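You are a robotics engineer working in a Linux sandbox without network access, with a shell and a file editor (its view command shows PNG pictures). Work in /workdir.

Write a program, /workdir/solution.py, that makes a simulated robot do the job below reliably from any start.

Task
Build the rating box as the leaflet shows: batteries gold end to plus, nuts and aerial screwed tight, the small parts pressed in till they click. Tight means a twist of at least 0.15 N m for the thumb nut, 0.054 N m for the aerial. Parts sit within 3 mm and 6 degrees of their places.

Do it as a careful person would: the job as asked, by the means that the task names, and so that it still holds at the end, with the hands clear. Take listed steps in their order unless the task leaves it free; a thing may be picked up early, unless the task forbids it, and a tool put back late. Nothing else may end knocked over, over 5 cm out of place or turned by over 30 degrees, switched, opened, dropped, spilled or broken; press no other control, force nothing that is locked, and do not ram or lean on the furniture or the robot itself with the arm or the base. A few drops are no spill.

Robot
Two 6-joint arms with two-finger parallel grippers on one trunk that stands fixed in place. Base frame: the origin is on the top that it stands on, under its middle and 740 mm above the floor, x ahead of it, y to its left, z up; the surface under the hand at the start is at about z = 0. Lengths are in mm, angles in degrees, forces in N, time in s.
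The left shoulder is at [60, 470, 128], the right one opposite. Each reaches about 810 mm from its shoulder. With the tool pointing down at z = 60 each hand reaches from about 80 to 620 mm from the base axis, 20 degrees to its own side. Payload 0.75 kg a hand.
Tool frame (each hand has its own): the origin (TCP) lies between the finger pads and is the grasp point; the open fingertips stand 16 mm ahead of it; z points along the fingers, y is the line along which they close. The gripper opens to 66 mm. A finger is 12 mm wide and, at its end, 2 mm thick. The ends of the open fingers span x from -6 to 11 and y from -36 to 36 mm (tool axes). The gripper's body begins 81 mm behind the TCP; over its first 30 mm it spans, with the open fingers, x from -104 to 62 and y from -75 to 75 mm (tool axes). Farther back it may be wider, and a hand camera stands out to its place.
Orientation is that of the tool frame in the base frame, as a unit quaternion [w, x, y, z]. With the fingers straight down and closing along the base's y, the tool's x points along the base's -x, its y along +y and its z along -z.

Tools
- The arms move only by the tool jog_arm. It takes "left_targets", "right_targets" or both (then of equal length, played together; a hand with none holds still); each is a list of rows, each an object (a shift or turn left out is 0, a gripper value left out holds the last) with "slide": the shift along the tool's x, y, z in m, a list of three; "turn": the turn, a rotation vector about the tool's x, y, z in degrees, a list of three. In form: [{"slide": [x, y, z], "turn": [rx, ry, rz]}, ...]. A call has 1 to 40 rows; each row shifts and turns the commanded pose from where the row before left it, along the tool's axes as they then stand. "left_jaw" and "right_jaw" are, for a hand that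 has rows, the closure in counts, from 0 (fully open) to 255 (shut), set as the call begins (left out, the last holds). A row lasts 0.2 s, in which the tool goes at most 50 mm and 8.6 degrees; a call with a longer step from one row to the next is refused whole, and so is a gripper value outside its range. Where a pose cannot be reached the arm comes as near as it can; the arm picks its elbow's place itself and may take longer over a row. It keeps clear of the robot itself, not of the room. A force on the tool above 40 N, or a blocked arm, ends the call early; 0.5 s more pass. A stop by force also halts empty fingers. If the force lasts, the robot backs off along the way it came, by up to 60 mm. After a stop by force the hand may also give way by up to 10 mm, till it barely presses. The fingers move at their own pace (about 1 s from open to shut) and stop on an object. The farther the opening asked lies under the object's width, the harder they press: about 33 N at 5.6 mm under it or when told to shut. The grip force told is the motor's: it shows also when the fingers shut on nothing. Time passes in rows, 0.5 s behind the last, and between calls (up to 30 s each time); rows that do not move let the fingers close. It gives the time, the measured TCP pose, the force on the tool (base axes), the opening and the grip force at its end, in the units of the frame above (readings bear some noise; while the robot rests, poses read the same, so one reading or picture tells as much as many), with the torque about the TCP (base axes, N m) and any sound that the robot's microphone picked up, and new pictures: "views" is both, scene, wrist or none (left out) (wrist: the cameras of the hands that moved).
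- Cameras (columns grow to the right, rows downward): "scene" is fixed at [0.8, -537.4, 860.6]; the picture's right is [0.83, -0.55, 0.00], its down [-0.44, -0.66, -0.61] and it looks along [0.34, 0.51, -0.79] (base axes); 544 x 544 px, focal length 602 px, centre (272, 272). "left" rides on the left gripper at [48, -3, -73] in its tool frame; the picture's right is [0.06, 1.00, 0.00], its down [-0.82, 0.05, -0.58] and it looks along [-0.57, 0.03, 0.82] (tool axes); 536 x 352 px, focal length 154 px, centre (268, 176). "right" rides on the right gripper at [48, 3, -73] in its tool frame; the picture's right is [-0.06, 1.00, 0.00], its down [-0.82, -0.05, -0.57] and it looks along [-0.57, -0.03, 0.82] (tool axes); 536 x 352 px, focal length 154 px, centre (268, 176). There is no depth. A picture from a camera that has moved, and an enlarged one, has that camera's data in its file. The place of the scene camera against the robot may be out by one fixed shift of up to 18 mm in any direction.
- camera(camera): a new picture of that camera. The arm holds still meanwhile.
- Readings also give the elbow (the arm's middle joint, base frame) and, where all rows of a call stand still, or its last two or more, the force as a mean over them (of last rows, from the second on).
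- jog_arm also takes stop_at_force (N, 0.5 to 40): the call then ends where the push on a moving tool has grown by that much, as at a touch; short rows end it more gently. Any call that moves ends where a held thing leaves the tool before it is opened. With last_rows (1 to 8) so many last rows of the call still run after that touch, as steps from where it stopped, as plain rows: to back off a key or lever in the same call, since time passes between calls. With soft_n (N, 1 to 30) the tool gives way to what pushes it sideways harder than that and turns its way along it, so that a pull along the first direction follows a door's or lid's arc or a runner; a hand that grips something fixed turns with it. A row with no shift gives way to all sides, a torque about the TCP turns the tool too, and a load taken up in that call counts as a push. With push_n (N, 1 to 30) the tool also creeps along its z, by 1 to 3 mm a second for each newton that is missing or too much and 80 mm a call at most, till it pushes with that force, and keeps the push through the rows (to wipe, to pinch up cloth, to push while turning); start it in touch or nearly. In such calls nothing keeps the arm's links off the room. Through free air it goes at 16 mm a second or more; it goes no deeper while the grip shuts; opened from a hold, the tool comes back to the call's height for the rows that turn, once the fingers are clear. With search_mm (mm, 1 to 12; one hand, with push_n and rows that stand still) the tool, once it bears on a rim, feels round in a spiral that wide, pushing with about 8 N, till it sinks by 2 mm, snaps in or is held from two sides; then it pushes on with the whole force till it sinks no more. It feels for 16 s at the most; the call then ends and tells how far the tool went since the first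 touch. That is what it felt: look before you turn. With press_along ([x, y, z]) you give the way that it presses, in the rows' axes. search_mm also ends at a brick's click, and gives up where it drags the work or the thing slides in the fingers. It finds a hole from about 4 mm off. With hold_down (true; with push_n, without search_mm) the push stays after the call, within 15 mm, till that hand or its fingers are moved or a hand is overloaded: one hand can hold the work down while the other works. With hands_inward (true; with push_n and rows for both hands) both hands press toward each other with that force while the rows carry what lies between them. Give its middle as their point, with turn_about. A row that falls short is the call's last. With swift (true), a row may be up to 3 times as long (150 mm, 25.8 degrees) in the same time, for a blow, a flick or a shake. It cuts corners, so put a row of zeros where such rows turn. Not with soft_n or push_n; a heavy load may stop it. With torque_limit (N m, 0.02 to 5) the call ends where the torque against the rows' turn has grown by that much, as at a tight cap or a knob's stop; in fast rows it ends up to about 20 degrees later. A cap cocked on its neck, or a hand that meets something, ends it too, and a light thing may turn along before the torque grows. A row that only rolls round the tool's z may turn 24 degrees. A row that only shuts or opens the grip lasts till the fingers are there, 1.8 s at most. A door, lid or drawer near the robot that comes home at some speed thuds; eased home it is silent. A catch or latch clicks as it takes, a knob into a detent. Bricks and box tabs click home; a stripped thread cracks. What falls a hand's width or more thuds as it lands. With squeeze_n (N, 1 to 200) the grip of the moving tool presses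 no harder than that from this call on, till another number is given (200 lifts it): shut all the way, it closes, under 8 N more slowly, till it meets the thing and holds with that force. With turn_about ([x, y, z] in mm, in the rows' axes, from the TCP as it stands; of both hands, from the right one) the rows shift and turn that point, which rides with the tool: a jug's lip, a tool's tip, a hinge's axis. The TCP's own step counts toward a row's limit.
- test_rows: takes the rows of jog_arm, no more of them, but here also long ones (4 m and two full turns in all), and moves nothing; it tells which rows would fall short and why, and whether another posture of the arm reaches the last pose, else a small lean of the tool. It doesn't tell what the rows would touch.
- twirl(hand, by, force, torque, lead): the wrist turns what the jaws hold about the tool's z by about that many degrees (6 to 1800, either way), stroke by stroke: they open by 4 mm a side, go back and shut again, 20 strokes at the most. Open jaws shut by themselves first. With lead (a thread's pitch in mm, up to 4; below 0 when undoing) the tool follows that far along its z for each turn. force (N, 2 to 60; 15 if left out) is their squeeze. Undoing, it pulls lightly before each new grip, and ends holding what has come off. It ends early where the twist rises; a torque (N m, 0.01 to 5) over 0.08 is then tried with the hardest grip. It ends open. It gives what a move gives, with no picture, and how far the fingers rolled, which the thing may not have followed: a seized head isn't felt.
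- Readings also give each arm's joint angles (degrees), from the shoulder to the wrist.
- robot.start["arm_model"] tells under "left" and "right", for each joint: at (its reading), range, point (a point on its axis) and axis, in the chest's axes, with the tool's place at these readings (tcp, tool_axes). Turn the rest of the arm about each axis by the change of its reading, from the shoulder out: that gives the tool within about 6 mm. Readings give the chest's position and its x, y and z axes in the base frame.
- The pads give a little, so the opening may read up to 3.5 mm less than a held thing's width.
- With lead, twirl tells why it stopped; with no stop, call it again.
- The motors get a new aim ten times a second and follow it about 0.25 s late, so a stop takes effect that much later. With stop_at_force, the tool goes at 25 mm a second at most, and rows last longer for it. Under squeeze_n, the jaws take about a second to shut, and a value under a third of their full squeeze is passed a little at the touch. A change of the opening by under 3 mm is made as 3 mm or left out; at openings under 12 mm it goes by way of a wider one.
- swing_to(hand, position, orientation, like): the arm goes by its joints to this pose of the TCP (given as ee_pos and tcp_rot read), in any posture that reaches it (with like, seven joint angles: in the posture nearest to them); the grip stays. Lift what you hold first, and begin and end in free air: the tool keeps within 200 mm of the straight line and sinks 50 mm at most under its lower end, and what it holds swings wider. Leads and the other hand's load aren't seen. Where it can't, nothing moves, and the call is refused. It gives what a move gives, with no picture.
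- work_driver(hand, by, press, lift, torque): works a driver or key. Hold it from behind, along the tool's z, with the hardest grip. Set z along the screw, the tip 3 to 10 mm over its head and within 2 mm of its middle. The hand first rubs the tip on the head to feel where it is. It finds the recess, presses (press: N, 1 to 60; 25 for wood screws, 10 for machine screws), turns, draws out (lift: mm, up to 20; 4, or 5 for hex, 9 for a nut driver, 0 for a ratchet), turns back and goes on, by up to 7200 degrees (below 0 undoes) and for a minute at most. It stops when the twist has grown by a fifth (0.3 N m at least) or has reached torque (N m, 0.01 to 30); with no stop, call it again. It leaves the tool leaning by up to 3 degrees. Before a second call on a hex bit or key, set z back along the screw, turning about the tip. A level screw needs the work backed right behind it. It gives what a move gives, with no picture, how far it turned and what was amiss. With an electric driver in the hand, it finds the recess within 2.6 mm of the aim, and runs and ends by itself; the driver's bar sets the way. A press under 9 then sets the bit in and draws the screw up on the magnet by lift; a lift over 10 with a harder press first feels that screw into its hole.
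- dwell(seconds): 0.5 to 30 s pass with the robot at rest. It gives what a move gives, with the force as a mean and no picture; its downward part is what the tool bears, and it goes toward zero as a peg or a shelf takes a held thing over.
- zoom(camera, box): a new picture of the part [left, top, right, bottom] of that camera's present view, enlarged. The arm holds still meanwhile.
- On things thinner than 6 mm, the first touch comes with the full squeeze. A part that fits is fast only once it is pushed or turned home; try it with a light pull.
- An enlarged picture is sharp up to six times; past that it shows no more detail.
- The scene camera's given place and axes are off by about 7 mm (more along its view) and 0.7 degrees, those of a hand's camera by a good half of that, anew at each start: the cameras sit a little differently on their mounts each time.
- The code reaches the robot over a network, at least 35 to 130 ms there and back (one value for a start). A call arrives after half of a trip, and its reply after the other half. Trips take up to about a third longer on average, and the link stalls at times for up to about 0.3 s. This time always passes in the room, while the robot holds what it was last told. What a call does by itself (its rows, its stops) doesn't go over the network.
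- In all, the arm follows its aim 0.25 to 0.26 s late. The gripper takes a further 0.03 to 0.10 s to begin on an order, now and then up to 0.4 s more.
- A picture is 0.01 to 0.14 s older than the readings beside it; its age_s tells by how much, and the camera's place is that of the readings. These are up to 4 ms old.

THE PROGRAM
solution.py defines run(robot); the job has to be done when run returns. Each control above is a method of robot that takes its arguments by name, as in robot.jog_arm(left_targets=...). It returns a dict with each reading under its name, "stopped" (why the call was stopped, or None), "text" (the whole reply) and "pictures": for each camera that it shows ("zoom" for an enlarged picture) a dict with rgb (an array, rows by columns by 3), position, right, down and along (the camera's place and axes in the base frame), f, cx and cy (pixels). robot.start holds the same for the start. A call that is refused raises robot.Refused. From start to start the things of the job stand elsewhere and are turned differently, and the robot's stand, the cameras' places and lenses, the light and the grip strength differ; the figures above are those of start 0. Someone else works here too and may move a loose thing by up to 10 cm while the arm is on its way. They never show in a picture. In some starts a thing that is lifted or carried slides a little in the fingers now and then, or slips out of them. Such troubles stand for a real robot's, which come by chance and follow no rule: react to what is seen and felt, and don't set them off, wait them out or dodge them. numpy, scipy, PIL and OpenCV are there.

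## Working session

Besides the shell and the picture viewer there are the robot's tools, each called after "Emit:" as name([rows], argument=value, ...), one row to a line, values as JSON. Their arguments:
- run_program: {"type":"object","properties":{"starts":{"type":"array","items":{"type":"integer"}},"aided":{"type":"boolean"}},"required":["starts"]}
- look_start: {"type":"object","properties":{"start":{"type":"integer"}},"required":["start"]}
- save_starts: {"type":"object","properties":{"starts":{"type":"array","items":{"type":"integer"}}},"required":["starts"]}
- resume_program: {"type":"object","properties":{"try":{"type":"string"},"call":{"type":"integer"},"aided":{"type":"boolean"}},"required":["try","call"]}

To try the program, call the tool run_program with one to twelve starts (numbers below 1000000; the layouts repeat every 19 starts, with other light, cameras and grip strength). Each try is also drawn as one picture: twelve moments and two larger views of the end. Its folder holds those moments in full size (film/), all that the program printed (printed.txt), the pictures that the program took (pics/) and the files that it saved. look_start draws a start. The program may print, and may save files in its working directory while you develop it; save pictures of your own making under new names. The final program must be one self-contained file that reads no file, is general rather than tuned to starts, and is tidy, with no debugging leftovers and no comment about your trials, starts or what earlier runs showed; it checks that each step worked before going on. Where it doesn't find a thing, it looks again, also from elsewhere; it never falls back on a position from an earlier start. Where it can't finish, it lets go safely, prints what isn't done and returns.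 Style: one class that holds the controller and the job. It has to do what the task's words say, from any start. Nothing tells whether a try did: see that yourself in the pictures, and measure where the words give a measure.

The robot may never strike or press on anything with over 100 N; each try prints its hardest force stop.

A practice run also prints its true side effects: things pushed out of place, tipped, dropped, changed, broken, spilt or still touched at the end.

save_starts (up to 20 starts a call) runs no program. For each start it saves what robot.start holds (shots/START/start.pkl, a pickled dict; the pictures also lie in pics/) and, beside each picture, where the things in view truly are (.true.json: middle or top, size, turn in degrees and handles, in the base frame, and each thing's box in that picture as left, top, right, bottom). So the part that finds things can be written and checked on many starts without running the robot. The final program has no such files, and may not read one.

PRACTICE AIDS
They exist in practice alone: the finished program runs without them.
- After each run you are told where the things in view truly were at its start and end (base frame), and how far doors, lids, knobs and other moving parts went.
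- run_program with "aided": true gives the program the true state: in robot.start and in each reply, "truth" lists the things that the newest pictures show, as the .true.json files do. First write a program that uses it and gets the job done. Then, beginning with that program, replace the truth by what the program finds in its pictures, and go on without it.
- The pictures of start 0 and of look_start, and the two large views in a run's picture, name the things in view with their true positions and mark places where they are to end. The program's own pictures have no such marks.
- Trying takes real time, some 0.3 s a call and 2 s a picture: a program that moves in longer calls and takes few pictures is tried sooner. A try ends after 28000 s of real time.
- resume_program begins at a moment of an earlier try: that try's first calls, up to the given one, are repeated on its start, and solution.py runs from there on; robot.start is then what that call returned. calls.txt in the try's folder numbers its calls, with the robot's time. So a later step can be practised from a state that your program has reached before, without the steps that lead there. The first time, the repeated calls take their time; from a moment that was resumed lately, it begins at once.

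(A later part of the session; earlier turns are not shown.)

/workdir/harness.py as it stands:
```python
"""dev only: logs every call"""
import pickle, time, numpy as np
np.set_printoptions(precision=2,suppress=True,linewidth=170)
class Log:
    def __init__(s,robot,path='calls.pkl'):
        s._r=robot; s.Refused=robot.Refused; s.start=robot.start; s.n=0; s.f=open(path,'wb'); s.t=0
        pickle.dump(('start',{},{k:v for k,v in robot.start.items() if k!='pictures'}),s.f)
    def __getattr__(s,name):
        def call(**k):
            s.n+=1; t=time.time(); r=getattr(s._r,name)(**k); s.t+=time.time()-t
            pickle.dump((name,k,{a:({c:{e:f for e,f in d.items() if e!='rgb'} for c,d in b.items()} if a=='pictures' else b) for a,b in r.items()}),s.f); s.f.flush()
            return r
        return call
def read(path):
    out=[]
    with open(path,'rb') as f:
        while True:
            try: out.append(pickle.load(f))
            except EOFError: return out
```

```bash
cd /workdir; cat src/d_class.py src/e_motion.py
```

```text
# ---------------------------------------------------------------- the controller and the job

JOINT_ERROR = (0.4, 0.4, 0.4, 2.5, 2.5, 2.5)
JOINT_PLAY = np.array([0.08, 0.12, 0.12, 0.6, 0.6, 0.4])
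JOINT_GIVE = (0.0, 0.08, 0.12, 1.2, 1.2, 0.0)
BASE_ERROR = (4.0, 4.0, 2.5)
MOUNT_ERROR = (3.5, 3.0, 4.5, 0.3, 0.3, 0.3)
STANDOFF = 42.0  # above a grip, where the hand stops to look
JAW_SLACK = 12.0
STOPOVER_COST = 4.0
FINGER_BOX = [134, 100, 402, 276]
OVERVIEW_BOX = [148, 0, 388, 158]
VIEWS = (  # x, y to the hand's own side, yaw, pitch; the second round looks behind the tall things
    ((250, 120, 0, 0), (310, 120, 0, -25), (310, 370, 0, -25), (250, 370, 0, 0), (190, 300, 0, 10), (160, 120, 0, 10)),
    ((400, 330, -90, -10), (420, 200, -90, -25), (420, 400, -45, -20), (280, 250, -90, -10), (180, 230, -90, -10), (230, 330, 90, 0)))


class RatingBox:
    """Keeps one joint estimate of the arms' errors and the things' poses, and does the job with it."""

    def __init__(self, robot):
        self.robot = robot
        self.covariance = np.zeros((0, 0))
        self.arms = {hand: self.new_arm(hand) for hand in SIDE}
        self.things = [self.new_thing(kind) for kind in KINDS]
        self.chassis, self.hood, self.board = self.things[:3]
        self.fixtures = [(SHAPES["mast"], pose())] + [(SHAPES["arm base"], pose(*at[:2])) for at in SHOULDER.values()]
        self.clutter = np.ones(GRID_SIZE, bool)

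    def new_slot(self, deviations):
        first = len(self.covariance)
        self.covariance = block_diag(self.covariance, np.diag(np.square(deviations)))
        return slice(first, len(self.covariance))

    def new_thing(self, kind):
        return SimpleNamespace(kind=kind, shape=SHAPES[kind], parent=None, pose=None, slot=self.new_slot(np.zeros(6)),
                               fitted=False)

    def new_arm(self, hand):
        start = self.robot.start
        q = read_joints(hand, start)
        mount = inverse(tool_at(hand, q)) @ camera_pose(start["pictures"][hand])
        return SimpleNamespace(
            q=q, aim=q - SAG * weight_torques(hand, q), lead=np.zeros(6), opening=start[hand + "_opening"],
            force=np.zeros(3), load=None, errors=np.zeros(21), given_mount=mount, seen_at=q,
            focus=start["pictures"][hand]["f"], size=np.array(start["pictures"][hand]["rgb"].shape[1::-1]),
            slot=self.new_slot(np.concatenate([JOINT_ERROR, JOINT_PLAY, JOINT_GIVE, BASE_ERROR])),
            camera=SimpleNamespace(parent=hand, pose=mount, slot=self.new_slot(MOUNT_ERROR)))

    # ------------------------------------------------------------ the estimate

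    def bend(self, hand, q):
        """How far the joints truly are from these readings."""
        errors = self.arms[hand].errors
        return errors[:6] + errors[6:12] + errors[12:18] * weight_torques(hand, q)

    def locate(self, frame):
        """The true pose of a hand, camera or thing, and how it moves with each estimated error."""
        effects = np.zeros((6, len(self.covariance)))
        if frame is None:
            return np.eye(4), effects
        if isinstance(frame, str):
            arm = self.arms[frame]
            q = arm.q + self.bend(frame, arm.q)
            joints = joint_effects(frame, q)
            effects[:, arm.slot] = np.hstack([joints, joints, joints * weight_torques(frame, arm.q), np.eye(6, 3)])
            return shifted(tool_at(frame, q), *arm.errors[18:]), effects
        parent, effects = self.locate(frame.parent)
        placed = parent @ frame.pose
        effects = levered(effects, placed[:3, 3] - parent[:3, 3])
        effects[:, frame.slot] += np.kron(np.eye(2), parent[:3, :3])
        return placed, effects

    def where(self, frame):
        return self.locate(frame)[0]

    def known(self):
        return [thing for thing in self.things if thing.pose is not None]

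    def put(self, thing, parent, placed, deviations):
        """Starts a new estimate of a thing's pose in its parent's frame."""
        thing.parent, thing.pose = parent, placed
        self.covariance[thing.slot] = 0
        self.covariance[:, thing.slot] = 0
        self.loosen(thing, deviations)

    def loosen(self, thing, deviations):
        self.covariance[thing.slot, thing.slot] += np.diag(np.square(deviations))

    def rattle(self, hand, kept):
        """Forgets all but this share of where the joints lie within their play."""
        arm = self.arms[hand]
        play = slice(arm.slot.start + 6, arm.slot.start + 12)
        arm.errors[6:12] *= kept
        self.covariance[play] *= kept
        self.covariance[:, play] *= kept
        self.covariance[play, play] += np.diag((1 - kept ** 2) * JOINT_PLAY ** 2)

    def against_camera(self, picture, frame):
        """A frame's pose, and its movement relative to the picture's camera for each estimated error."""
        picture.camera, camera_effects = self.locate(self.arms[picture.hand].camera)
        placed, effects = self.locate(frame)
        return placed, effects - levered(camera_effects, placed[:3, 3] - picture.camera[:3, 3])

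    def absorb(self, effects, fit, floor, final=True):
        """Takes an edge fit into the estimate; floor is the covariance that no fit gets below."""
        damping = np.linalg.inv(np.eye(6) + fit.certainty @ floor)
        certainty, evidence = damping @ fit.certainty, damping @ fit.evidence
        shared = self.covariance @ effects.T
        gain = shared @ np.linalg.inv(np.eye(6) + certainty @ effects @ shared)
        change = gain @ evidence
        for arm in self.arms.values():
            arm.errors += change[arm.slot]
        for frame in self.known() + [arm.camera for arm in self.arms.values()]:
            frame.pose = displaced(frame.pose, change[frame.slot])
        if final:
            covariance = self.covariance - gain @ certainty @ shared.T
            self.covariance = (covariance + covariance.T) / 2

    # ------------------------------------------------------------ seeing

    def develop(self, hand, shot):
        """Turns a hand camera's shot into a picture to measure in."""
        arm = self.arms[hand]
        self.rattle(hand, math.exp(-norm(arm.q - arm.seen_at) / 150 - 0.002))
        arm.seen_at = arm.q
        rgb = cv2.GaussianBlur(shot["rgb"].astype(np.float32), (0, 0), 0.8)
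        picture = SimpleNamespace(hand=hand, rgb=rgb, focus=shot["f"], centre=np.array([shot["cx"], shot["cy"]]) - 0.5,
                                  q=arm.q, camera=arm.camera.pose, free=np.ones(rgb.shape[:2], bool))
        for side in (-1, 1):
            blot(picture.free, picture, finger_slices(arm.opening, side, (16, -44)), 1 + picture.focus / 150)
            blot(picture.free, picture, finger_root(arm.opening, side), 4)
        picture.camera = self.where(arm.camera)
        picture.colours = colour_maps(rgb, picture.free)
        return picture

    def measure_mount(self, pictures):
        """Finds where a camera sits on its hand, from pictures of the fingers at different openings."""
        camera = self.arms[pictures[0][0].hand].camera
        shifts = np.mgrid[-14:14.1:1.4, -11.2:11.3:1.4, -16.8:16.9:1.4].reshape(3, -1).T
        contrast = 0
        for picture, opening in pictures:
            picture.camera = camera.pose
            lines = finger_edges(opening)[::2]
            normals = edge_offsets(picture, lines[:, :3], lines[:, 3:6], 1)[0]
            normals *= np.sign(((project(picture, lines[:, :3]) - project(picture, finger_core(lines, opening))) * normals)
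                               .sum(1, keepdims=True))
            pixels = project(picture, lines[:, :3] - shifts[:, None])
            light = np.log(picture.rgb.mean(2) + 10)
            outside, inside = (light[pixel_at(light, pixels + 4 * way * normals)[:2]] for way in (1, -1))
            contrast = contrast + np.clip(outside - inside, -0.5, 0.5).mean(1)
        self.put(camera, camera.parent, shifted(camera.pose, *shifts[contrast.argmax()]), MOUNT_ERROR)
        for reach, (picture, opening) in [(5, pictures[0]), (5, pictures[1])] * 2 + [(2, each) for each in pictures]:
            tool, effects = self.against_camera(picture, picture.hand)
            fit = fit_edges(picture, placed_edges(tool, finger_edges(opening)), tool[:3, 3],
                            effects @ self.covariance @ effects.T, np.zeros(6), np.linspace(reach, 1.8, 4))
            self.absorb(effects, fit, np.diag(np.square([0.08, 0.08, 0.08, 0.15, 0.15, 0.15])), final=reach == 2)
        return fit.share > 0.6

    def blocked(self, picture, points, but):
        """Which of these points lie behind a thing other than the one named."""
        eye = picture.camera[:3, 3]
        covered = np.zeros(len(points), bool)
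        pixels = project(picture, points)
        for thing in self.known():
            if thing is not but:
                placed = self.where(thing)
                box = project(picture, carry(placed, corners(*bounds(thing.shape))))
                if (box.max(0) > pixels.min(0)).all() and (box.min(0) < pixels.max(0)).all():
                    covered |= hidden(thing.shape, carry(inverse(placed), points), carry(inverse(placed), eye))
        return covered

    def surround(self, picture, kind):
        own = picture.colours[COLOURS.index(OWN_COLOUR[kind])]
        return np.maximum(picture.colours[-1], 0.7) * (1 - own)

    def edges_of(self, picture, thing, placed, change):
        """The edges of a thing that the picture would show after this displacement, at its pose before it."""
        moved = displaced(placed, change)
        eye = picture.camera[:3, 3]
        edges = outline(thing.shape, carry(inverse(moved), eye), min(4.0 * norm(placed[:3, 3] - eye) / picture.focus, 3.0))
        edges = edges[in_view(picture, carry(moved, edges[:, :3]))]
        if len(edges):
            edges = edges[~self.blocked(picture, carry(moved, edges[:, :3]), thing)]
        return placed_edges(placed, edges)

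    def match(self, picture, thing, placed, spread, tries, least):
        """Looks for a thing near a pose, by its colours and then its edges.

        Gives None if less than this share of it is in view, and else the best fit, with a score for its colours.
        """
        pattern = pattern_in(picture, thing.shape, placed)
        if pattern is None:
            return None
        clear = ~self.blocked(picture, pattern.points, thing)
        if pattern.weights[clear & in_view(picture, pattern.points)].sum() < least:
            return None
        pattern = SimpleNamespace(points=pattern.points[clear], colours=pattern.colours[clear],
                                  weights=pattern.weights[clear] / pattern.weights[clear].sum())
        origin, surround, chance = placed[:3, 3], self.surround(picture, thing.kind), np.random.default_rng(0)
        reach = np.clip(2.0 * picture.focus / norm(origin - picture.camera[:3, 3]), 3, 10)
        scale = root_of(spread)
        best = SimpleNamespace(merit=-1.0, score=0.0, share=0.0)
        for attempt in range(tries):
            if attempt % 4 == 0:
                start, score = best_change(picture, pattern, origin, spread, surround, chance)
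                edges = self.edges_of(picture, thing, placed, start)
            else:
                start = (attempt > 1) * (best.change + scale @ chance.normal(0, 0.4, 6))
            if score < 0.56 or len(edges) < 12:
                return best
            fit = fit_edges(picture, edges, origin, spread, start, np.linspace(reach * (1 - attempt % 2 / 2) + 0.5, 1.8, 5))
            points = carry(displaced(placed, fit.change) @ inverse(placed), pattern.points)
            fit.seen = pattern.weights @ in_view(picture, points)
            fit.score = 0.5 + (likeness(picture, pattern, points, surround) - 0.5) / max(fit.seen, 0.3)
            fit.merit = fit.score + fit.share - 0.004 * norm(np.linalg.pinv(scale, 1e-4) @ fit.change) ** 2
            best = max(best, fit, key=lambda each: each.merit)
        edges = self.edges_of(picture, thing, placed, best.change)
        if len(edges) >= 12:
            vars(best).update(vars(fit_edges(picture, edges, origin, spread, best.change, (2.5, 1.8, 1.8))))
        return best

    def track(self, picture, thing, least=0.3):
        """Measures a thing that should be in the picture. Gives True, False, or None if too little of it shows."""
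        for last in (False, True):
            placed, effects = self.against_camera(picture, thing)
            fit = self.match(picture, thing, placed, effects @ self.covariance @ effects.T, 16, least)
            if fit is None:
                return None
            if fit.score < 0.6 or fit.share < 0.42:
                return False
            sight = placed[:3, 3] - picture.camera[:3, 3]
            floor = np.diag(np.square([0.12] * 3 + [math.degrees(0.35 / fit.extent) + 0.03] * 3))
            floor[:3, :3] += np.outer(sight, sight) * (0.5 * norm(sight) / picture.focus / fit.extent + 0.006) ** 2
            final = last or (norm(fit.change[:3]) < 5 and norm(fit.change[3:]) < 2)
            self.absorb(effects, fit, floor, final)
            if final:
                picture.camera = self.where(self.arms[picture.hand].camera)
                return True

    def open_table(self, picture, but=None):
        """The pixels that neither the robot nor a known thing covers."""
        allowed = picture.free.copy()
        for shape, placed in self.fixtures + [(thing.shape, self.where(thing)) for thing in self.known() if thing is not but]:
            for solid in shape[:2]:
                top = min(solid.high[2], max(picture.camera[2, 3] - 120, 60))
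                blot(allowed, picture, carry(placed, rim_points(solid, top)), 0)
        return allowed

    def spot(self, picture, thing, rests, allowed):
        """Where on the table the picture may show this thing: (score, pose), the best first."""
        found = []
        for rest in rests:
            for guess, deviations in table_guesses(picture, thing.kind, rest, allowed, self.surround(picture, thing.kind)):
                self.put(thing, None, guess, (300, 300, 0, 0, 0, 0))
                effects = self.against_camera(picture, thing)[1]
                spread = effects @ self.covariance @ effects.T
                sideways = np.eye(6)[[0, 1, 5]]
                spread -= spread @ sideways.T @ np.linalg.solve(sideways @ spread @ sideways.T + 1e-3 * np.eye(3), sideways @ spread)
                spread += np.diag(np.square(deviations))
                fit = self.match(picture, thing, guess, spread, 1, 0.35)
                if fit is not None and fit.score > 0.6:
                    flat = displaced(guess, fit.change * (1, 1, 0, 0, 0, 1))
                    found.append(((0.7 * fit.score + 0.3 * fit.share) * (0.9 + 0.1 * fit.seen), flat))
                thing.pose = None
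        return sorted(found, key=lambda each: -each[0])

    # ------------------------------------------------------------ moving

    def take_in(self, reply):
        for hand, arm in self.arms.items():
            arm.q, arm.opening = read_joints(hand, reply), reply[hand + "_opening"]
            arm.force = np.array(reply[hand + "_wrist_force"])
        return reply

    def joints_for(self, hand, tool, near=None):
        """The readings at which the tool truly has this pose."""
        q = joints_at(hand, shifted(tool, *-self.arms[hand].errors[18:]), near)
        if q is None:
            raise RuntimeError("a pose is out of reach")
        return q - self.bend(hand, q)

    def anchor(self, hand, trust=1.0):
        """Reckons from the readings what the arm is being told, when it touches nothing."""
        arm = self.arms[hand]
        arm.aim = arm.aim + trust * (arm.q - SAG * weight_torques(hand, arm.q) + FRICTION * arm.lead - arm.aim)

    def aims_along(self, hand, path):
        """What to tell the joints so that, despite weight and friction, they pass these readings."""
        arm = self.arms[hand]
        aims = []
        for before, q in zip([arm.q] + path, path):
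            arm.lead = np.clip(arm.lead + (q - before) / 0.25, -1, 1)
            aims.append(q - SAG * weight_torques(hand, q) + FRICTION * arm.lead)
        return aims

    def send(self, hand, aims, pace=45.0, rest=1, opening=None, **options):
        """Commands an arm through these aims, at so many mm a row."""
        arm = self.arms[hand]
        rows = []
        for aim in aims:
            rows += rows_between(hand, arm.aim, aim, pace)
            arm.aim = aim
        rows += [{}] * rest
        if opening is not None:
            options[hand + "_jaw"] = int(np.clip(255 * (1 - opening / FULL_OPENING), 0, 255))
        for first in range(0, len(rows), 40):
            reply = self.take_in(self.robot.jog_arm(**{hand + "_targets": rows[first:first + 40]}, **options))
            if reply["stopped"]:
                break
        return reply

    def drift(self, hand, aims, trust=1.0, **options):
        """Commands an arm through these aims in free air."""
        reply = self.send(hand, aims, **options)
        self.anchor(hand, trust)
        if reply["stopped"]:
            raise RuntimeError(f"the {hand} arm was stopped: {reply['stopped']}")

    def glide(self, hand, path, **options):
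        """Moves through free air along these readings."""
        self.drift(hand, self.aims_along(hand, path), **options)

    def line_to(self, hand, tool):
        """Readings along a straight way to a pose."""
        start = self.where(hand)
        change = np.concatenate([tool[:3, 3] - start[:3, 3], turn_of(tool[:3, :3] @ start[:3, :3].T)])
        count = 1 + int(norm(change[:3]) / 25 + norm(change[3:]) / 8)
        return [self.joints_for(hand, displaced(start, change * (step + 1) / count), self.arms[hand].q) for step in range(count)]

    def rise(self, hand, by, **options):
        self.glide(hand, self.line_to(hand, shifted(self.where(hand), z=by)), **options)

    def set_jaws(self, hand, opening, **options):
        return self.send(hand, [], opening=opening, **options)

    def settle(self, hand, tool, within=0.9, reach=10.0, **options):
        """Comes down onto a pose from above, again and again till it is there. A turn counts as it does at this reach."""
        arm = self.arms[hand]
        for attempt in range(14):
            goal, above = (self.joints_for(hand, shifted(tool, z=lift), arm.q) for lift in (0, 10))
            arm.lead = np.clip((goal - above) / 0.25, -1, 1)
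            top, end = (q - SAG * weight_torques(hand, q) for q in (above, goal))
            shake = [top - FRICTION * (arm.lead - swing * (1 - np.abs(arm.lead))) for swing in (2.2, 2.2, -1.6, -1.6, 1.05, 1.05)]
            self.drift(hand, shake + [end + FRICTION * arm.lead], trust=0.7 if attempt else 1.0, pace=8, **options)
            now = self.where(hand)
            miss = np.append((now - tool)[:3, 3] * (1, 1, 0.3), math.radians(turn_of(now @ inverse(tool))[2]) * reach)
            if norm(miss) < within * (1 + attempt / 12):
                return

    def room(self, but=()):
        """Height maps of all that stands on the table, widened by each of GAPS."""
        standing = [thing for thing in self.known() if not isinstance(thing.parent, str) and all(thing is not each for each in but)]
        heights = height_map(self.fixtures + [(thing.shape, self.where(thing)) for thing in standing])
        return [widened(heights, gap) for gap in GAPS]

    def body(self, opening, load=None, grip=None):
        """Points on a hand and what it holds, in the tool's frame, and the headroom that each needs."""
        points = gripper_points(opening)
        margins = 0.1 * (FINGERTIP - points[:, 2])
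        if load is not None:
            low, high = bounds(load.shape)
            held = np.mgrid[tuple(slice(one, two, (2 + int((two - one) / 12)) * 1j) for one, two in zip(low, high))]
            points = np.vstack([points, carry(grip, held.reshape(3, -1).T)])
        return points, np.concatenate([margins, np.zeros(len(points) - len(margins))])

    def travel(self, hand, tool, **options):
        """Goes to a pose in free air, over whatever stands in between."""
        arm = self.arms[hand]
        goal = self.joints_for(hand, tool)
        room = self.room()
        points, margins = self.body(arm.opening, arm.load, arm.load and arm.load.pose)

        def gap(one, two, headroom):
            steps = np.linspace(one, two, 3 + int(np.abs(two - one).max() / 1.5))
            clouds = np.array([carry(shifted(tool_at(hand, q + self.bend(hand, q)), *arm.errors[18:]), points) for q in steps])
            return clearance(room, clouds, margins + headroom).min()

        ways = []
        for back, fold in ((0, 0), (4, 0), (8, 0), (14, 3), (20, 8), (28, 20), (36, 36)):
            ends = [np.clip(q + (0, -back, fold, 0, back - fold, 0), JOINT_LOW, JOINT_HIGH) for q in (arm.q, goal)]
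            merit = min(gap(*ends, 22), 14 + 5 * min(gap(arm.q, ends[0], 0), gap(ends[1], goal, 0), 2))
            ways.append((merit - 0.05 * back, ends + [goal] if back else [goal]))
            if merit == GAPS[-1]:
                break
        self.glide(hand, max(ways, key=lambda way: way[0])[1], **options)

    def park(self, hand):
        side = SIDE[hand]
        goal = pointing_down(230, side * 430, 250)
        if norm((self.where(hand) - goal)[:3, 3]) > 40:
            self.travel(hand, goal)
```

```bash
cd /workdir; cat src/g_plan.py src/h_handle.py dev/devbox.py solution.py
```

```text
    # ------------------------------------------------------------ choosing how to carry a thing

    def strain(self, hand, tool, room, body):
        """How awkward a tool pose and the way down to it are; infinite if they cannot be had."""
        if abs(tool[2, 1]) > 0.15 or tool[2, 2] > -0.5:
            return math.inf
        postures = [joints_at(hand, shifted(tool, *-self.arms[hand].errors[18:] + (0, 0, lift))) for lift in (0, STANDOFF + 10)]
        if any(q is None for q in postures):
            return math.inf
        slack = np.minimum(postures - JOINT_LOW * (1, 1, 1, 1, 0, 1), JOINT_HIGH - postures).min(0) - (5, 3, 4, 10, 18, 12)
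        gap = clearance(room, carry(tool, body[0]), body[1])
        if slack.min() < 0 or gap < 0:
            return math.inf
        lean = math.degrees(math.acos(min(-tool[2, 2], 1)))
        tight = np.square(ramp(slack, np.array([20, 10, 30, 40, 25, 40]), 0)) @ (1, 1, 5, 1, 1, 1)
        return (lean / 25) ** 2 + tight + 12 / (2 + gap) + 0.001 * abs(postures[0][5]) + 0.004 * abs(postures[0][3])

    def takes(self, thing, placed, room):
        """The best way to take a thing that lies in this pose, for each hand and grip."""
        body = self.body(HOLDS[thing.kind][0] + JAW_SLACK)
        palm = body[0][body[0][:, 2] < -50]
        best = {}
        for name, spun, tool in grips_of(thing.kind, placed):
            grip = inverse(spun) @ tool
            for hand in SIDE:
                cost = self.strain(hand, tool, room, body)
                if cost < best.get((hand, name), (math.inf,))[0] and distance_to(thing.shape, carry(grip, palm)).min() > 8:
                    best[hand, name] = (cost, hand, spun, grip)
        return sorted(best.values(), key=lambda take: take[0])

    def best_move(self, thing, takes, target, room, final):
        """The easiest way from one of these takes to a target pose."""
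        body = self.body(HOLDS[thing.kind][0] + JAW_SLACK / 2)
        best = SimpleNamespace(cost=math.inf)
        for cost, hand, spun, grip in takes:
            if cost > best.cost or (final and thing.kind in SCREWED and grip[2, 2] > -0.995):
                continue
            for goal in variants(thing.kind, target):
                total = cost + self.strain(hand, goal @ grip, room, body)
                if total < best.cost:
                    best = SimpleNamespace(cost=total, hand=hand, start=spun, grip=grip, goal=goal, final=final)
        return best

    def stopovers(self, thing, seat, room):
        """Poses on free table at which a thing might be put down on its way, the likeliest first."""
        here = self.where(thing)
        if thing.kind == "hood":
            rests = [pose(rz=heading(here) + turn) for turn in range(0, 360, 45)]
        elif thing.kind in ROUND and (here[2, 2] < -0.8 or thing.kind == "battery"):
            radius = HOLDS[thing.kind][0] / 2
            rests = [pose(z=radius, rz=yaw) @ pose(ry=90) @ pose(z=-HOLDS[thing.kind][1]) for yaw in range(0, 360, 30)]
        else:
            rests = [pose()] if thing.kind in ROUND else [pose(rz=yaw) for yaw in range(0, 360, 45)]
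        spots = np.mgrid[90:531:20, -400:401:20, 0:1].reshape(3, -1).T
        hands = [min(SHOULDER.values(), key=lambda shoulder: norm(shoulder - each[:3, 3])) for each in (here, seat)]
        reach = np.array([np.linalg.norm((spots - shoulder)[:, :2], axis=1) for shoulder in hands])
        effort = (np.abs(reach - 380) ** 3).sum(0) + 1000 * np.linalg.norm(spots - here[:3, 3], axis=1)
        margin = 8 if thing.kind == "hood" else 24
        low, high = bounds(thing.shape)
        footprint = np.mgrid[tuple(slice(one - margin, two + margin, 9j if two - one < 99 else 50j) for one, two in zip(low, high))]
        taken = self.clutter | (room[2] > 0)
        found = []
        for rest in rests:
            free = ~taken[cells_of(spots[:, None] + carry(rest, footprint.reshape(3, -1).T))].any(1)
            chosen = []
            for index in np.flatnonzero(free)[np.argsort(effort[free])]:
                if len(chosen) < 12 and all(norm(spots[index] - spots[other]) > 35 for other in chosen):
                    chosen.append(index)
            found += [(rank, pose(*spots[index]) @ rest) for rank, index in enumerate(chosen)]
        return [placed for _, placed in sorted(found, key=lambda each: each[0])][:60]

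    def plan(self, thing, seat):
        """The next move that brings a thing nearer to its seat: straight there, or to a place for a better grip."""
        room = self.room(but=(thing,))
        takes = self.takes(thing, self.where(thing), room)
        best = self.best_move(thing, takes, seat, room, True)
        score = best.cost
        for stop in self.stopovers(thing, seat, room) if score > STOPOVER_COST + 3 else ():
            first = self.best_move(thing, takes, stop, room, False)
            if first.cost + STOPOVER_COST < score:
                rest = min(self.best_move(thing, self.takes(thing, stop, room), seat, room, True).cost, 100)
                if first.cost + STOPOVER_COST + rest < score:
                    best, score = first, first.cost + STOPOVER_COST + rest
        if math.isinf(score):
            raise RuntimeError(f"no hand can bring the {thing.kind} to its place")
        return best

    # ------------------------------------------------------------ handling

    def box_of(self, thing):
        return carry(self.where(thing), corners(*bounds(thing.shape)))

    def close_look(self, hand, thing, margin):
        """Measures a thing on the table from near by."""
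        self.loosen(thing, on_table(thing.kind, 2.5, 2) * np.array([1, 1, 0, 0, 0, 1]))
        return self.track(self.look_at(hand, self.box_of(thing), margin), thing, 0.2)

    def lower(self, hand, tool, **options):
        """Goes on down to a pose; the arm may meet something on the way."""
        return self.send(hand, self.aims_along(hand, self.line_to(hand, tool)), pace=6, **options)

    def sink_to(self, hand, tool):
        """Goes down to a pose's height, making up for what friction holds back."""
        self.lower(hand, tool)
        for _ in range(3):
            short = (self.where(hand) - tool)[2, 3]
            if short < 0.8:
                break
            aim = shifted(tool_at(hand, self.arms[hand].aim), z=-short)
            self.send(hand, [joints_at(hand, aim, self.arms[hand].aim)], pace=3)

    def pick(self, thing, move):
        """Takes a thing from the table. Gives whether it is in the hand."""
        hand, arm = move.hand, self.arms[move.hand]
        width = HOLDS[thing.kind][0]
        thing.pose = move.start
        self.park(OTHER[hand])
        self.travel(hand, shifted(move.start @ move.grip, z=STANDOFF), opening=FULL_OPENING)
        if not self.close_look(hand, thing, 25):
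            return False
        tip = carry(self.where(thing) @ move.grip, (0, 0, FINGERTIP))[2]
        above = min(self.box_of(thing)[:, 2].max() - tip + 6, 28)
        self.settle(hand, shifted(self.where(thing) @ move.grip, z=above), 2.0)
        if not self.close_look(hand, thing, 10):
            return False
        tool = self.where(thing) @ move.grip
        self.settle(hand, shifted(tool, z=above), 0.6, opening=width + JAW_SLACK)
        self.sink_to(hand, tool)
        self.set_jaws(hand, 0, rest=3)
        if abs(arm.opening - width + 1.5) > 3:
            self.set_jaws(hand, width + JAW_SLACK, rest=2)
            self.rise(hand, STANDOFF)
            return False
        held = inverse(self.where(hand)) @ self.where(thing)
        held[1, 3] -= carry(held, (0, 0, HOLDS[thing.kind][1]))[1]
        self.put(thing, hand, held, (1.2, 0.3, 1.0, 1, 1, 1.5))
        arm.load = thing
        self.rise(hand, STANDOFF, pace=15)
        return True

    def tool_for(self, thing, goal):
        """The tool's pose that brings the held thing to a goal."""
        return goal @ inverse(thing.pose)

    def sight(self, hand, thing, base, seat):
        """Measures the held thing, and what it goes onto, in one picture."""
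        around = carry(self.where(base) @ seat, corners((-20, -20, 0), (20, 20, 0)))
        ahead = carry(self.where(hand), [(70, 0, 40), (3, 0, 12), (-20, 0, 16)])
        picture = self.look_at(hand, np.vstack([ahead, around]), 3, 2.0)
        self.loosen(thing, (0.7, 0.1, 0.7, 0.3, 0.7, 0.3))
        return self.track(picture, thing, 0.1), self.track(picture, base, 0.05)

    def press(self, hand, force, rows=8, **options):
        """Pushes down with this force; a firm push leans the way the joints give, so that it bears straight."""
        arm = self.arms[hand]
        effects = joint_effects(hand, arm.q)[:3]
        way = effects @ (SAG * effects[2]) if force > 10 else np.array([0.0, 0.0, 1.0])
        way = -way @ tool_at(hand, arm.aim)[:3, :3] / norm(way)
        reply = self.send(hand, [], rest=rows, push_n=force, press_along=way.tolist(), **options)
        self.anchor(hand)
        return reply

    def offset(self, thing, base, seat):
        """How far a thing is from its seat: sideways, upward and in angle."""
        placed, goal = self.where(thing), self.where(base) @ seat
        axis = 2 if thing.kind in ROUND else slice(3)
        return norm((placed - goal)[:2, 3]), (placed - goal)[2, 3], math.degrees(np.abs(placed - goal)[:3, axis].max())

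    def hover(self, hand, thing, base, seat, within, aside=(0, 0)):
        """Brings the held thing to just above its seat."""
        tool = shifted(self.tool_for(thing, self.where(base) @ seat), *aside, ENTRIES[thing.kind][0] + 3.5)
        self.settle(hand, tool, within, bounds(thing.shape)[1][0])

    def line_up(self, hand, thing, base, seat):
        self.hover(hand, thing, base, seat, 2.5)
        self.sight(hand, thing, base, seat)
        self.hover(hand, thing, base, seat, 0.7)

    def rehearse(self, move, base):
        """Measures a base from the pose in which the hand will hide it. Gives the readings, and the base in the tool's frame."""
        hand = move.hand
        tool = shifted(move.goal @ move.grip, z=ENTRIES["hood"][0] + 3.5)
        on_base = inverse(self.where(base)) @ tool
        self.park(OTHER[hand])
        self.travel(hand, shifted(tool, z=STANDOFF), opening=FULL_OPENING)
        for within in (None, 3, 2):
            if within:
                self.settle(hand, self.where(base) @ on_base, within)
            if not self.track(self.look_at(hand, carry(self.where(hand), [(60, 0, 50), (-150, 0, 50)]), 36, 2), base, 0.1):
                raise RuntimeError(f"the {base.kind} is not where it was")
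        view = self.arms[hand].q, inverse(self.where(hand)) @ self.where(base)
        self.rise(hand, STANDOFF)
        return view

    def recall(self, hand, base, view):
        """Puts a base's estimate where a rehearsal saw it."""
        arm = self.arms[hand]
        now, arm.q = arm.q, view[0]
        base.pose = self.where(hand) @ view[1]
        arm.q = now

    def let_go(self, hand, thing, parent, placed, deviations):
        self.set_jaws(hand, HOLDS[thing.kind][0] + JAW_SLACK / 2 + 2, rest=2)
        self.arms[hand].load = None
        self.put(thing, parent, placed, deviations)
        self.rise(hand, 30, pace=10)
"""dev only: logging subclass, checkpoints"""
import sys; sys.path[:0]=['/workdir']
import pickle, os, time, traceback
from box import *
from harness import Log
from PIL import Image, ImageDraw
def overlay(b,pic,things=None,text=''):
    im=(255*(pic.rgb.clip(0,255)/255)**.75).astype(np.uint8)
    im[cv2.morphologyEx(pic.free.astype(np.uint8),cv2.MORPH_GRADIENT,np.ones((2,2)))>0]=(0,200,255)
    eye=pic.camera[:3,3]
    for t in things or b.known():
        W=b.where(t); L=outline(t.shape,carry(inverse(W),eye),max(.3,3*norm(W[:3,3]-eye)/pic.focus)); P=carry(W,L[:,:3])
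        if not len(P) or not in_view(pic,P).any(): continue
        r,c,i=pixel_at(pic.free,project(pic,P[~b.blocked(pic,P,t)])); im[r[i],c[i]]=(255,0,255)
    im=Image.fromarray(im); ImageDraw.Draw(im).text((3,3),text,fill=(255,255,0)); return im
KIND={'rating box chassis':'chassis','circuit board':'board','rating box hood':'hood','radio module':'radio','thumb nut':'nut','volume knob':'knob','lamp lens':'lens'}
kind_of=lambda n:KIND.get(n,n.split()[0])
class Dev(RatingBox):
    npic=0; keep=True; truth=()
    def __getstate__(s): return {k:v for k,v in s.__dict__.items() if k not in('robot','pic')}
    def log(s,*a):
        with open('log.txt','a') as f: print(s.robot.n,*a,file=f)
    def save(s,name):
        s.calls=s.robot.n; pickle.dump(s,open(name+'.pkl','wb')); s.log('SAVED',name)
    def take_in(s,reply):
        s.reply=reply; r=super().take_in(reply)
        if reply['stopped'] or reply.get('heard'): s.log('  reply',reply['stopped'],reply.get('heard'))
        return r
    def shoot(s,hand,box=None):
        reply = s.robot.zoom(camera=hand, box=box) if box else s.robot.camera(camera=hand)
        s.truth=reply.get('truth',()); s.npic+=1
        s.pic=s.develop(hand, next(iter(reply["pictures"].values()))); s.pic.n=s.npic; s.pic.notes=''
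        s.draw(s.pic); return s.pic
    def draw(s,pic): os.makedirs('ov',exist_ok=True); overlay(s,pic,text=f'{pic.n} {pic.hand} {pic.notes}').save(f'ov/{pic.n:03d}.jpg',quality=88)
    def match(s,*a): s.lastmatch=r=super().match(*a); return r
    def track(s,pic,thing,*a,**k):
        before=s.against_camera(pic,thing)[0]; before=inverse(pic.camera)@before; s.lastshare=None
        r=super().track(pic,thing,*a,**k)
        if r is not None:
            after=s.against_camera(pic,thing)[0]; d=twist_of(inverse(pose(*after[:3,3]))@after@inverse(pic.camera@before)@pose(*after[:3,3]))
            s.log(f' pic{pic.n} {thing.kind} {r} score {s.lastmatch.score:.2f} share {s.lastmatch.share:.2f} moved',d.round(1))
            pic.notes+=f' {thing.kind}:{int(r)}'; s.draw(pic)
            if s.keep and norm((after-pic.camera)[:3,3])<260:
                os.makedirs('tr',exist_ok=True); pickle.dump((SimpleNamespace(rgb=pic.rgb.astype(np.float16),free=pic.free,focus=pic.focus,centre=pic.centre,camera=pic.camera.copy()),after,thing.parent if isinstance(thing.parent,str) else None),open(f'tr/{pic.n:03d}_{thing.kind}.pkl','wb'))
        return r
    def settle(s,hand,tool,*a,**k):
        n=s.robot.n; r=super().settle(hand,tool,*a,**k); W=s.where(hand)
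        s.log(' settle',s.robot.n-n,(W-tool)[:3,3].round(1),turn_of(W@inverse(tool)).round(1)); return r
def resume(robot,path):
    b=pickle.load(open('/workdir/runs/'+path+'.pkl','rb')); b.robot=Log(robot); b.robot.n=b.calls
    for t in b.things: t.shape=SHAPES[t.kind]
    return b
def tell(b,*kinds,hand=None):
    """true pose of things relative to the true chassis"""
    r=b.robot.camera(camera='scene'); T=r.get('truth',[])
    if hand: T=T+b.robot.camera(camera=hand).get('truth',[])
    ch=[t for t in T if 'chassis' in t['name']]; C=pose(*ch[0]['centre'][:2],0,rz=ch[0]['yaw']) if ch else np.eye(4)
    if ch: print('  chassis',ch[0]['centre'],ch[0]['yaw'],end=' ')
    for t in {(t['name'],tuple(t['centre'])):t for t in T}.values():
        if kind_of(t['name']) in kinds and abs(carry(inverse(C),t['centre'])[1])<60: print('|',t['name'],carry(inverse(C),t['centre']).round(1),round(wrap(t['yaw']-heading(C)),1),t['tilt'],end=' ')
    print()
def state(b,hand,label=''):
    a=b.arms[hand]; r=b.reply
    s=f'{label} n{b.robot.n} F{a.force} open {a.opening} stop {r["stopped"]} sound {r.get("sound")}'
    if a.load is not None: s+=' part@chassis '+str(twist_of(inverse(b.where(b.chassis))@b.where(a.load)).round(1))
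    else: s+=' tip@chassis '+str(carry(inverse(b.where(b.chassis))@b.where(hand),(3,0,16)).round(1))
    print(s)
def bring(b,i):
    kind,base,seat=STEPS[i]; base=getattr(b,base); th=min([t for t in b.things if t.kind==kind and not t.fitted],key=lambda t:norm((b.where(t)-b.where(base)@seat)[:3,3]))
    while True:
        m=b.plan(th,b.where(base)@seat); h=m.hand
        ok=b.pick(th,m); print(i,kind,h,'final',m.final,'pick',ok,'opening',b.arms[h].opening,'pic',b.npic)
        if not ok: raise RuntimeError('pick')
        if m.final: break
        b.travel(h,shifted(b.tool_for(th,m.goal),z=STANDOFF)); b.track(b.look_at(h,b.box_of(th)),th,.1)
        b.settle(h,shifted(b.tool_for(th,m.goal),z=8),2); b.press(h,3,4); W=b.where(th); print(' set down',twist_of(inverse(m.goal)@W))
        b.let_go(h,th,None,shifted(m.goal,*(W-m.goal)[:2,3]),on_table(kind,3,3))
    seat=inverse(b.where(base))@m.goal
    b.travel(h,shifted(b.tool_for(th,m.goal),z=STANDOFF)); r=b.sight(h,th,base,seat)
    b.line_up(h,th,base,seat)
    print(r,'in hand',twist_of(th.pose@m.grip).round(1),'pic',b.npic); b.cur=(h,th,base,seat); b.save(f'hover{i}'); return b.cur
def finish(b,i):
    h,th,base,seat=b.cur; b.let_go(h,th,base,seat,(.5,.5,2,1,1,1)); th.fitted=True; b.loosen(b.chassis,(.7,.7,0,0,0,.2))
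    pic=b.look_at(h,b.box_of(th),25,2.5); r=b.track(pic,base,.05),b.track(pic,th,.1); print(' after',r,twist_of(inverse(seat)@th.pose).round(1),'pic',b.npic); tell(b,th.kind); b.save(f'done{i}')
def off(b,label=''):
    h,th,base,seat=b.cur; r=b.reply; G=b.where(base)@seat; W=b.where(th); C=b.where(b.chassis)[:3,:3]
    print(label,f'n{b.robot.n} off',(C.T@(W-G)[:3,3]).round(1),(C.T@turn_of(W@inverse(G))).round(1),'F',b.arms[h].force,'open',b.arms[h].opening,r['stopped'],[l for l in r['text'].split('\n') if not re.match(r'(left|right|time_s|chest)',l)])
import sys; sys.path[:0]=['/workdir/dev']
from devbox import *
def run(robot):
    b=resume(robot,'031_start2/done3')
    for i in (4,5):
        if i==5:
            m=b.plan(b.hood,b.where(b.chassis)@STEPS[5][2]); view=b.rehearse(m,b.chassis)
            sight=b.sight; b.sight=lambda h,th,base,seat:(sight(h,th,base,seat),b.recall(h,base,view))[0]; b.save=lambda n:0
        h,th,base,seat=bring(b,i); off(b,'hover')
        if i==5: del b.sight,b.save; b.save('hover5'); tell(b,'hood')
        for f in (7,14,20,28) if i<5 else (3,6,10):
            r=b.press(h,f); off(b,f'press{f}')
            if r.get('heard'): break
        if i==5 and b.offset(th,base,seat)[1]>4: return
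        finish(b,i)
```

```bash
cd /workdir; cat src/f_survey.py; cat harness.py dev/ov.py; ls runs | tail -8; grep -n "SAVED" runs/032_start2/log.txt; tail -30 runs/032_start2/log.txt; cat runs/032_start2/printed.txt
```

```text
    # ------------------------------------------------------------ looking round

    def shoot(self, hand, box=None):
        reply = self.robot.zoom(camera=hand, box=box) if box else self.robot.camera(camera=hand)
        return self.develop(hand, next(iter(reply["pictures"].values())))

    def look_at(self, hand, points, margin=8.0, zoom=3.0):
        """An enlarged picture that holds these points with so many mm round them."""
        arm = self.arms[hand]
        whole = SimpleNamespace(camera=self.where(arm.camera), focus=arm.focus, centre=arm.size / 2)
        pixels = np.clip(project(whole, np.vstack([points + shift for shift in corners((-margin,) * 3, (margin,) * 3)])), 0, arm.size)
        size = arm.size * np.clip((np.ptp(pixels, axis=0) / arm.size).max(), 1 / zoom, 1)
        corner = np.clip((pixels.min(0) + pixels.max(0) - size) / 2, 0, arm.size - size)
        return self.shoot(hand, np.rint([*corner, *(corner + size)]).astype(int).tolist())

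    def calibrate(self, hand):
        """Measures where the hand's camera sits, over a plain part of the table."""
        arm = self.arms[hand]
        for x, y, yaw in ((200, 400, 0), (300, 420, -60), (280, 280, 50)):
            self.travel(hand, pointing_down(x, SIDE[hand] * y, 260, SIDE[hand] * yaw))
            pictures = []
            for opening in (10, FULL_OPENING):
                self.set_jaws(hand, opening, rest=3)
                pictures.append((self.shoot(hand, FINGER_BOX), arm.opening))
            arm.camera.pose = arm.given_mount
            if self.measure_mount(pictures):
                return
        raise RuntimeError(f"the {hand} camera does not show the fingers clearly")

    def overview(self, hand, x, y, yaw, pitch):
        """Takes a picture from high up and measures the large things in it."""
        self.travel(hand, pointing_down(x, SIDE[hand] * y, 270, SIDE[hand] * yaw, pitch))
        picture = self.shoot(hand, OVERVIEW_BOX)
        self.take_stock(picture, (self.chassis, self.hood))
        return picture

    def take_stock(self, picture, things):
        for thing in things:
            if thing.pose is None:
                found = self.spot(picture, thing, [LAID_OUT.get(thing.kind, pose())], self.open_table(picture))
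                if found and found[0][0] > 0.76:
                    self.put(thing, None, found[0][1], on_table(thing.kind, 30, 5))
            if thing.pose is not None:
                self.track(picture, thing)

    def recalled(self, pictures):
        """Goes through earlier pictures, with the estimate put back to the posture in which each was taken."""
        for picture in pictures:
            arm = self.arms[picture.hand]
            now, arm.q = arm.q, picture.q
            self.rattle(picture.hand, 0)
            picture.camera = self.where(arm.camera)
            yield picture
            arm.q = now
            self.rattle(picture.hand, 0)

    def sort_out(self, pictures, wanted, rests):
        """Gives each wanted thing the place at which the pictures, taken together, show it best."""
        sightings = []
        for picture in self.recalled(pictures):
            picture.allowed = self.open_table(picture)
            for kind, thing in {thing.kind: thing for thing in wanted}.items():
                sightings += [(kind, *each, picture) for each in self.spot(picture, thing, rests(kind), picture.allowed)]
        ranked = []
        for kind, score, placed, _ in sightings:
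            centre = middle_of(SHAPES[kind], placed)
            scores = []
            for picture in pictures:
                near = [each[1] for each in sightings if each[0] == kind and each[3] is picture
                        and norm(middle_of(SHAPES[kind], each[2]) - centre) < 24]
                rows, columns, inside = pixel_at(picture.allowed, project(picture, centre + corners((-12, -12, 0), (12, 12, 0))))
                if near or (inside & picture.allowed[rows, columns]).all():
                    scores.append(max(near, default=0.55))
            ranked.append((0.5 * score + 0.5 * np.mean(scores), kind, placed, centre))
        for score, kind, placed, centre in sorted(ranked, key=lambda each: -each[0]):
            thing = next((each for each in wanted if each.kind == kind and each.pose is None), None)
            taken = any(distance_to(other.shape, carry(inverse(self.where(other)), centre[None]))[0] < 16 for other in self.known())
            if thing is not None and score > 0.7 and not taken:
                self.put(thing, None, placed, on_table(kind, 12, 5))
        for picture in self.recalled(pictures):
            for thing in wanted:
                if thing.pose is not None:
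                    self.track(picture, thing, 0.7)

    def map_table(self, pictures):
        """Notes where the table is not plain, and finds the leaflet by the part of it that it covers."""
        points = grid_points()
        plain, bare, paper = np.zeros((3, *GRID_SIZE), bool)
        for picture in self.recalled(pictures):
            allowed = self.open_table(picture)
            rough = cv2.morphologyEx(np.log(picture.rgb.mean(2) + 10), cv2.MORPH_GRADIENT, np.ones((5, 5))) > 0.14
            rows, columns, inside = pixel_at(allowed, project(picture, points))
            wood, pale = (inside & (allowed & (picture.colours[COLOURS.index(name)] > 0.3))[rows, columns] for name in ("wood", "pale"))
            plain |= widened((~wood | rough[rows, columns]).astype(np.uint8), 6) == 0
            bare |= wood
            paper |= pale
        self.clutter = ~plain & (widened(height_map([(self.hood.shape, self.hood.pose)]), 24) == 0)
        foot = leaflet_foot(np.where(bare, -1.0, paper))
        if foot is not None:
            self.fixtures.append((SHAPES["leaflet"], foot @ pose(ry=-LEAFLET_LEAN)))

    def survey(self):
        """Finds all the things on the table."""
        pictures = []
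        mapped = False
        for views in VIEWS:
            for hand in SIDE:
                pictures += [self.overview(hand, *view) for view in views]
                self.park(hand)
            if self.chassis.pose is None or self.hood.pose is None:
                continue
            if not mapped:
                self.map_table(pictures)
                mapped = True
            self.sort_out(pictures, [thing for thing in self.things if thing.pose is None], lambda kind: [LAID_OUT.get(kind, pose())])
            if len(self.known()) == len(self.things):
                return
"""dev only: logs every call"""
import pickle, time, numpy as np
np.set_printoptions(precision=2,suppress=True,linewidth=170)
class Log:
    def __init__(s,robot,path='calls.pkl'):
        s._r=robot; s.Refused=robot.Refused; s.start=robot.start; s.n=0; s.f=open(path,'wb'); s.t=0
        pickle.dump(('start',{},{k:v for k,v in robot.start.items() if k!='pictures'}),s.f)
    def __getattr__(s,name):
        def call(**k):
            s.n+=1; t=time.time(); r=getattr(s._r,name)(**k); s.t+=time.time()-t
            pickle.dump((name,k,{a:({c:{e:f for e,f in d.items() if e!='rgb'} for c,d in b.items()} if a=='pictures' else b) for a,b in r.items()}),s.f); s.f.flush()
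            return r
        return call
def read(path):
    out=[]
    with open(path,'rb') as f:
        while True:
            try: out.append(pickle.load(f))
            except EOFError: return out
import sys,glob
from PIL import Image
# usage: ov.py run cols items...   item = number (overlay) | pN (raw picture) | path
run=glob.glob('/workdir/runs/'+sys.argv[1]+'*')[0]; cols=int(sys.argv[2]); ims=[]
raw=sorted(f for f in glob.glob(run+'/pics/*.png') if '/000_' not in f)
for a in sys.argv[3:]:
    if '-' in a and a.replace('-','').isdigit(): lo,hi=map(int,a.split('-')); ims+=[Image.open(f'{run}/ov/{k:03d}.jpg') for k in range(lo,hi+1) if glob.glob(f'{run}/ov/{k:03d}.jpg')]
    elif a.isdigit(): ims.append(Image.open(f'{run}/ov/{int(a):03d}.jpg'))
    elif a[0]=='p' and a[1:].lstrip('-').isdigit(): ims.append(Image.open(raw[int(a[1:])]))
    else: ims.append(Image.open(run+'/'+a))
w,h=536,352; W=Image.new('RGB',(w*min(cols,len(ims)),h*((len(ims)+cols-1)//cols)))
for k,i in enumerate(ims):
    i=i.convert('RGB'); i.thumbnail((w,h)); W.paste(i,(w*(k%cols),h*(k//cols)))
W.save('/workdir/v/a.png')
025_start2
026_start2
027_start2
028_start2
029_start2
030_start2
031_start2
032_start2
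11:155 SAVED hover4
15:161 SAVED done4
29:188 SAVED hover5
138  pic41 buzzer True score 0.95 share 0.95 moved [-3.9  2.8  0.8  0.2 -0.   6.3]
140  settle 2 [-0.9 -0.4  0.7] [ 0.1  0.  -0. ]
141  pic42 buzzer True score 0.95 share 0.90 moved [-0.2 -0.   0.3  0.  -0.2  1.4]
143  settle 2 [-0.3  0.2 -1.2] [0.2 0.2 0.1]
148  pic43 buzzer True score 0.75 share 0.99 moved [-0.4  0.7 -0.6  2.5  1.7  0. ]
148  pic43 board True score 0.86 share 0.94 moved [-0.8 -0.4  0.4 -0.1  0.2  0.1]
150  settle 2 [-0.7  0.   0.7] [-0.1  0.  -0.1]
151  pic44 buzzer True score 0.70 share 0.94 moved [-0.1  0.1 -0.   0.5  0.5  0. ]
151  pic44 board True score 0.85 share 0.93 moved [-0.5  0.2 -0.1  0.1  0.   0. ]
155  settle 4 [-0.4  0.2 -0.2] [0.1 0.1 0.1]
155 SAVED hover4
157   reply None snap
160  pic45 board True score 0.85 share 0.94 moved [-0.4  0.  -0.1  0.  -0.1  0.1]
160  pic45 buzzer True score 0.81 share 0.92 moved [ 0.2  0.   0.3 -0.1 -0.2 -0. ]
161 SAVED done4
164  pic46 chassis True score 0.88 share 0.89 moved [10.5 -3.8  1.6  0.7 -0.5  0.1]
165  settle 1 [2.4 1.1 0.2] [ 0.3 -0.5 -0.1]
166  pic47 chassis True score 0.87 share 0.87 moved [ 1.5  0.4  0.1  0.3  0.  -0. ]
167  settle 1 [ 1.5 -1.  -1.2] [-0.2  0.1 -0.2]
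168  pic48 chassis True score 0.86 share 0.90 moved [ 0.4  0.4  0.2  0.1 -0.   0. ]
171  pic49 hood True score 0.96 share 0.91 moved [ 0.6 -1.3  0.4  0.4 -0.1  0.7]
173  settle 2 [-0.5  0.3  2.1] [ 0.2  0.1 -0. ]
174  pic50 hood True score 0.90 share 0.89 moved [ 0.5  0.2  0.1  0.1  0.  -0.1]
175  settle 1 [-0.2 -0.3  0.7] [-0.1  0.2  0.1]
180  pic51 hood True score 0.96 share 0.73 moved [ 0.3 -0.2 -0.3  0.2 -0.4 -0.1]
182  settle 2 [-1.1 -0.5 -1.9] [-0.2  0.2  0.3]
183  pic52 hood True score 0.93 share 0.72 moved [ 0.   0.1 -0.1  0.  -0.1 -0. ]
188  settle 5 [ 0.3  0.4 -0.1] [ 0.  -0.   0.1]
188 SAVED hover5
4 buzzer left final True pick True opening 16.5 pic 42
(True, True) in hand [-0.8  0.1 -1.1  0.7  3.5 -0.2] pic 44
hover n155 off [0.2 0.4 8.8] [ 0.1 -0.1  0.1] F [-0.7 -0.4  1. ] open 16.5 None []
press7 n156 off [-1.1 -0.5 -0.1] [-0.2  0.2  0.1] F [-0.9  0.7 10.4] open 16.5 None []
press14 n157 off [-1.  -0.3 -0.7] [-0.8  1.1  0. ] F [-1.6  0.5 15.9] open 16.5 None ['heard: snap']
 after (True, True) [ 0.1  0.2  0.3  0.1 -0.2  0. ] pic 45
  chassis [296.0, 46.0, 33.0] 90.0 | buzzer [88.  0. 31.] -53.0 0 
5 hood right final True pick True opening 55.4 pic 50
(True, None) in hand [-0.5 -0.  -2.5  0.5 -0.2  0.1] pic 52
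hover n188 off [ 0.3 -0.4 17.4] [-0.  -0.   0.1] F [-0.4  0.3 -1. ] open 55.4 None []
  chassis [296.0, 46.0, 33.0] 90.0 | rating box hood [ 2.  0. 55.] 0.0 0 
press3 n190 off [ 1.1 -0.5 15.1] [-0.  -0.3  0.1] F [ 0.  -0.9  0.7] open 55.4 None []
press6 n191 off [ 1.1 -0.5 15.1] [-0.  -0.3  0.1] F [0.8 0.7 4.6] open 55.4 None []
press10 n192 off [ 1.3 -0.6 15. ] [-0.  -0.3  0.1] F [-1.6 -1.5  8.3] open 55.4 None []
```

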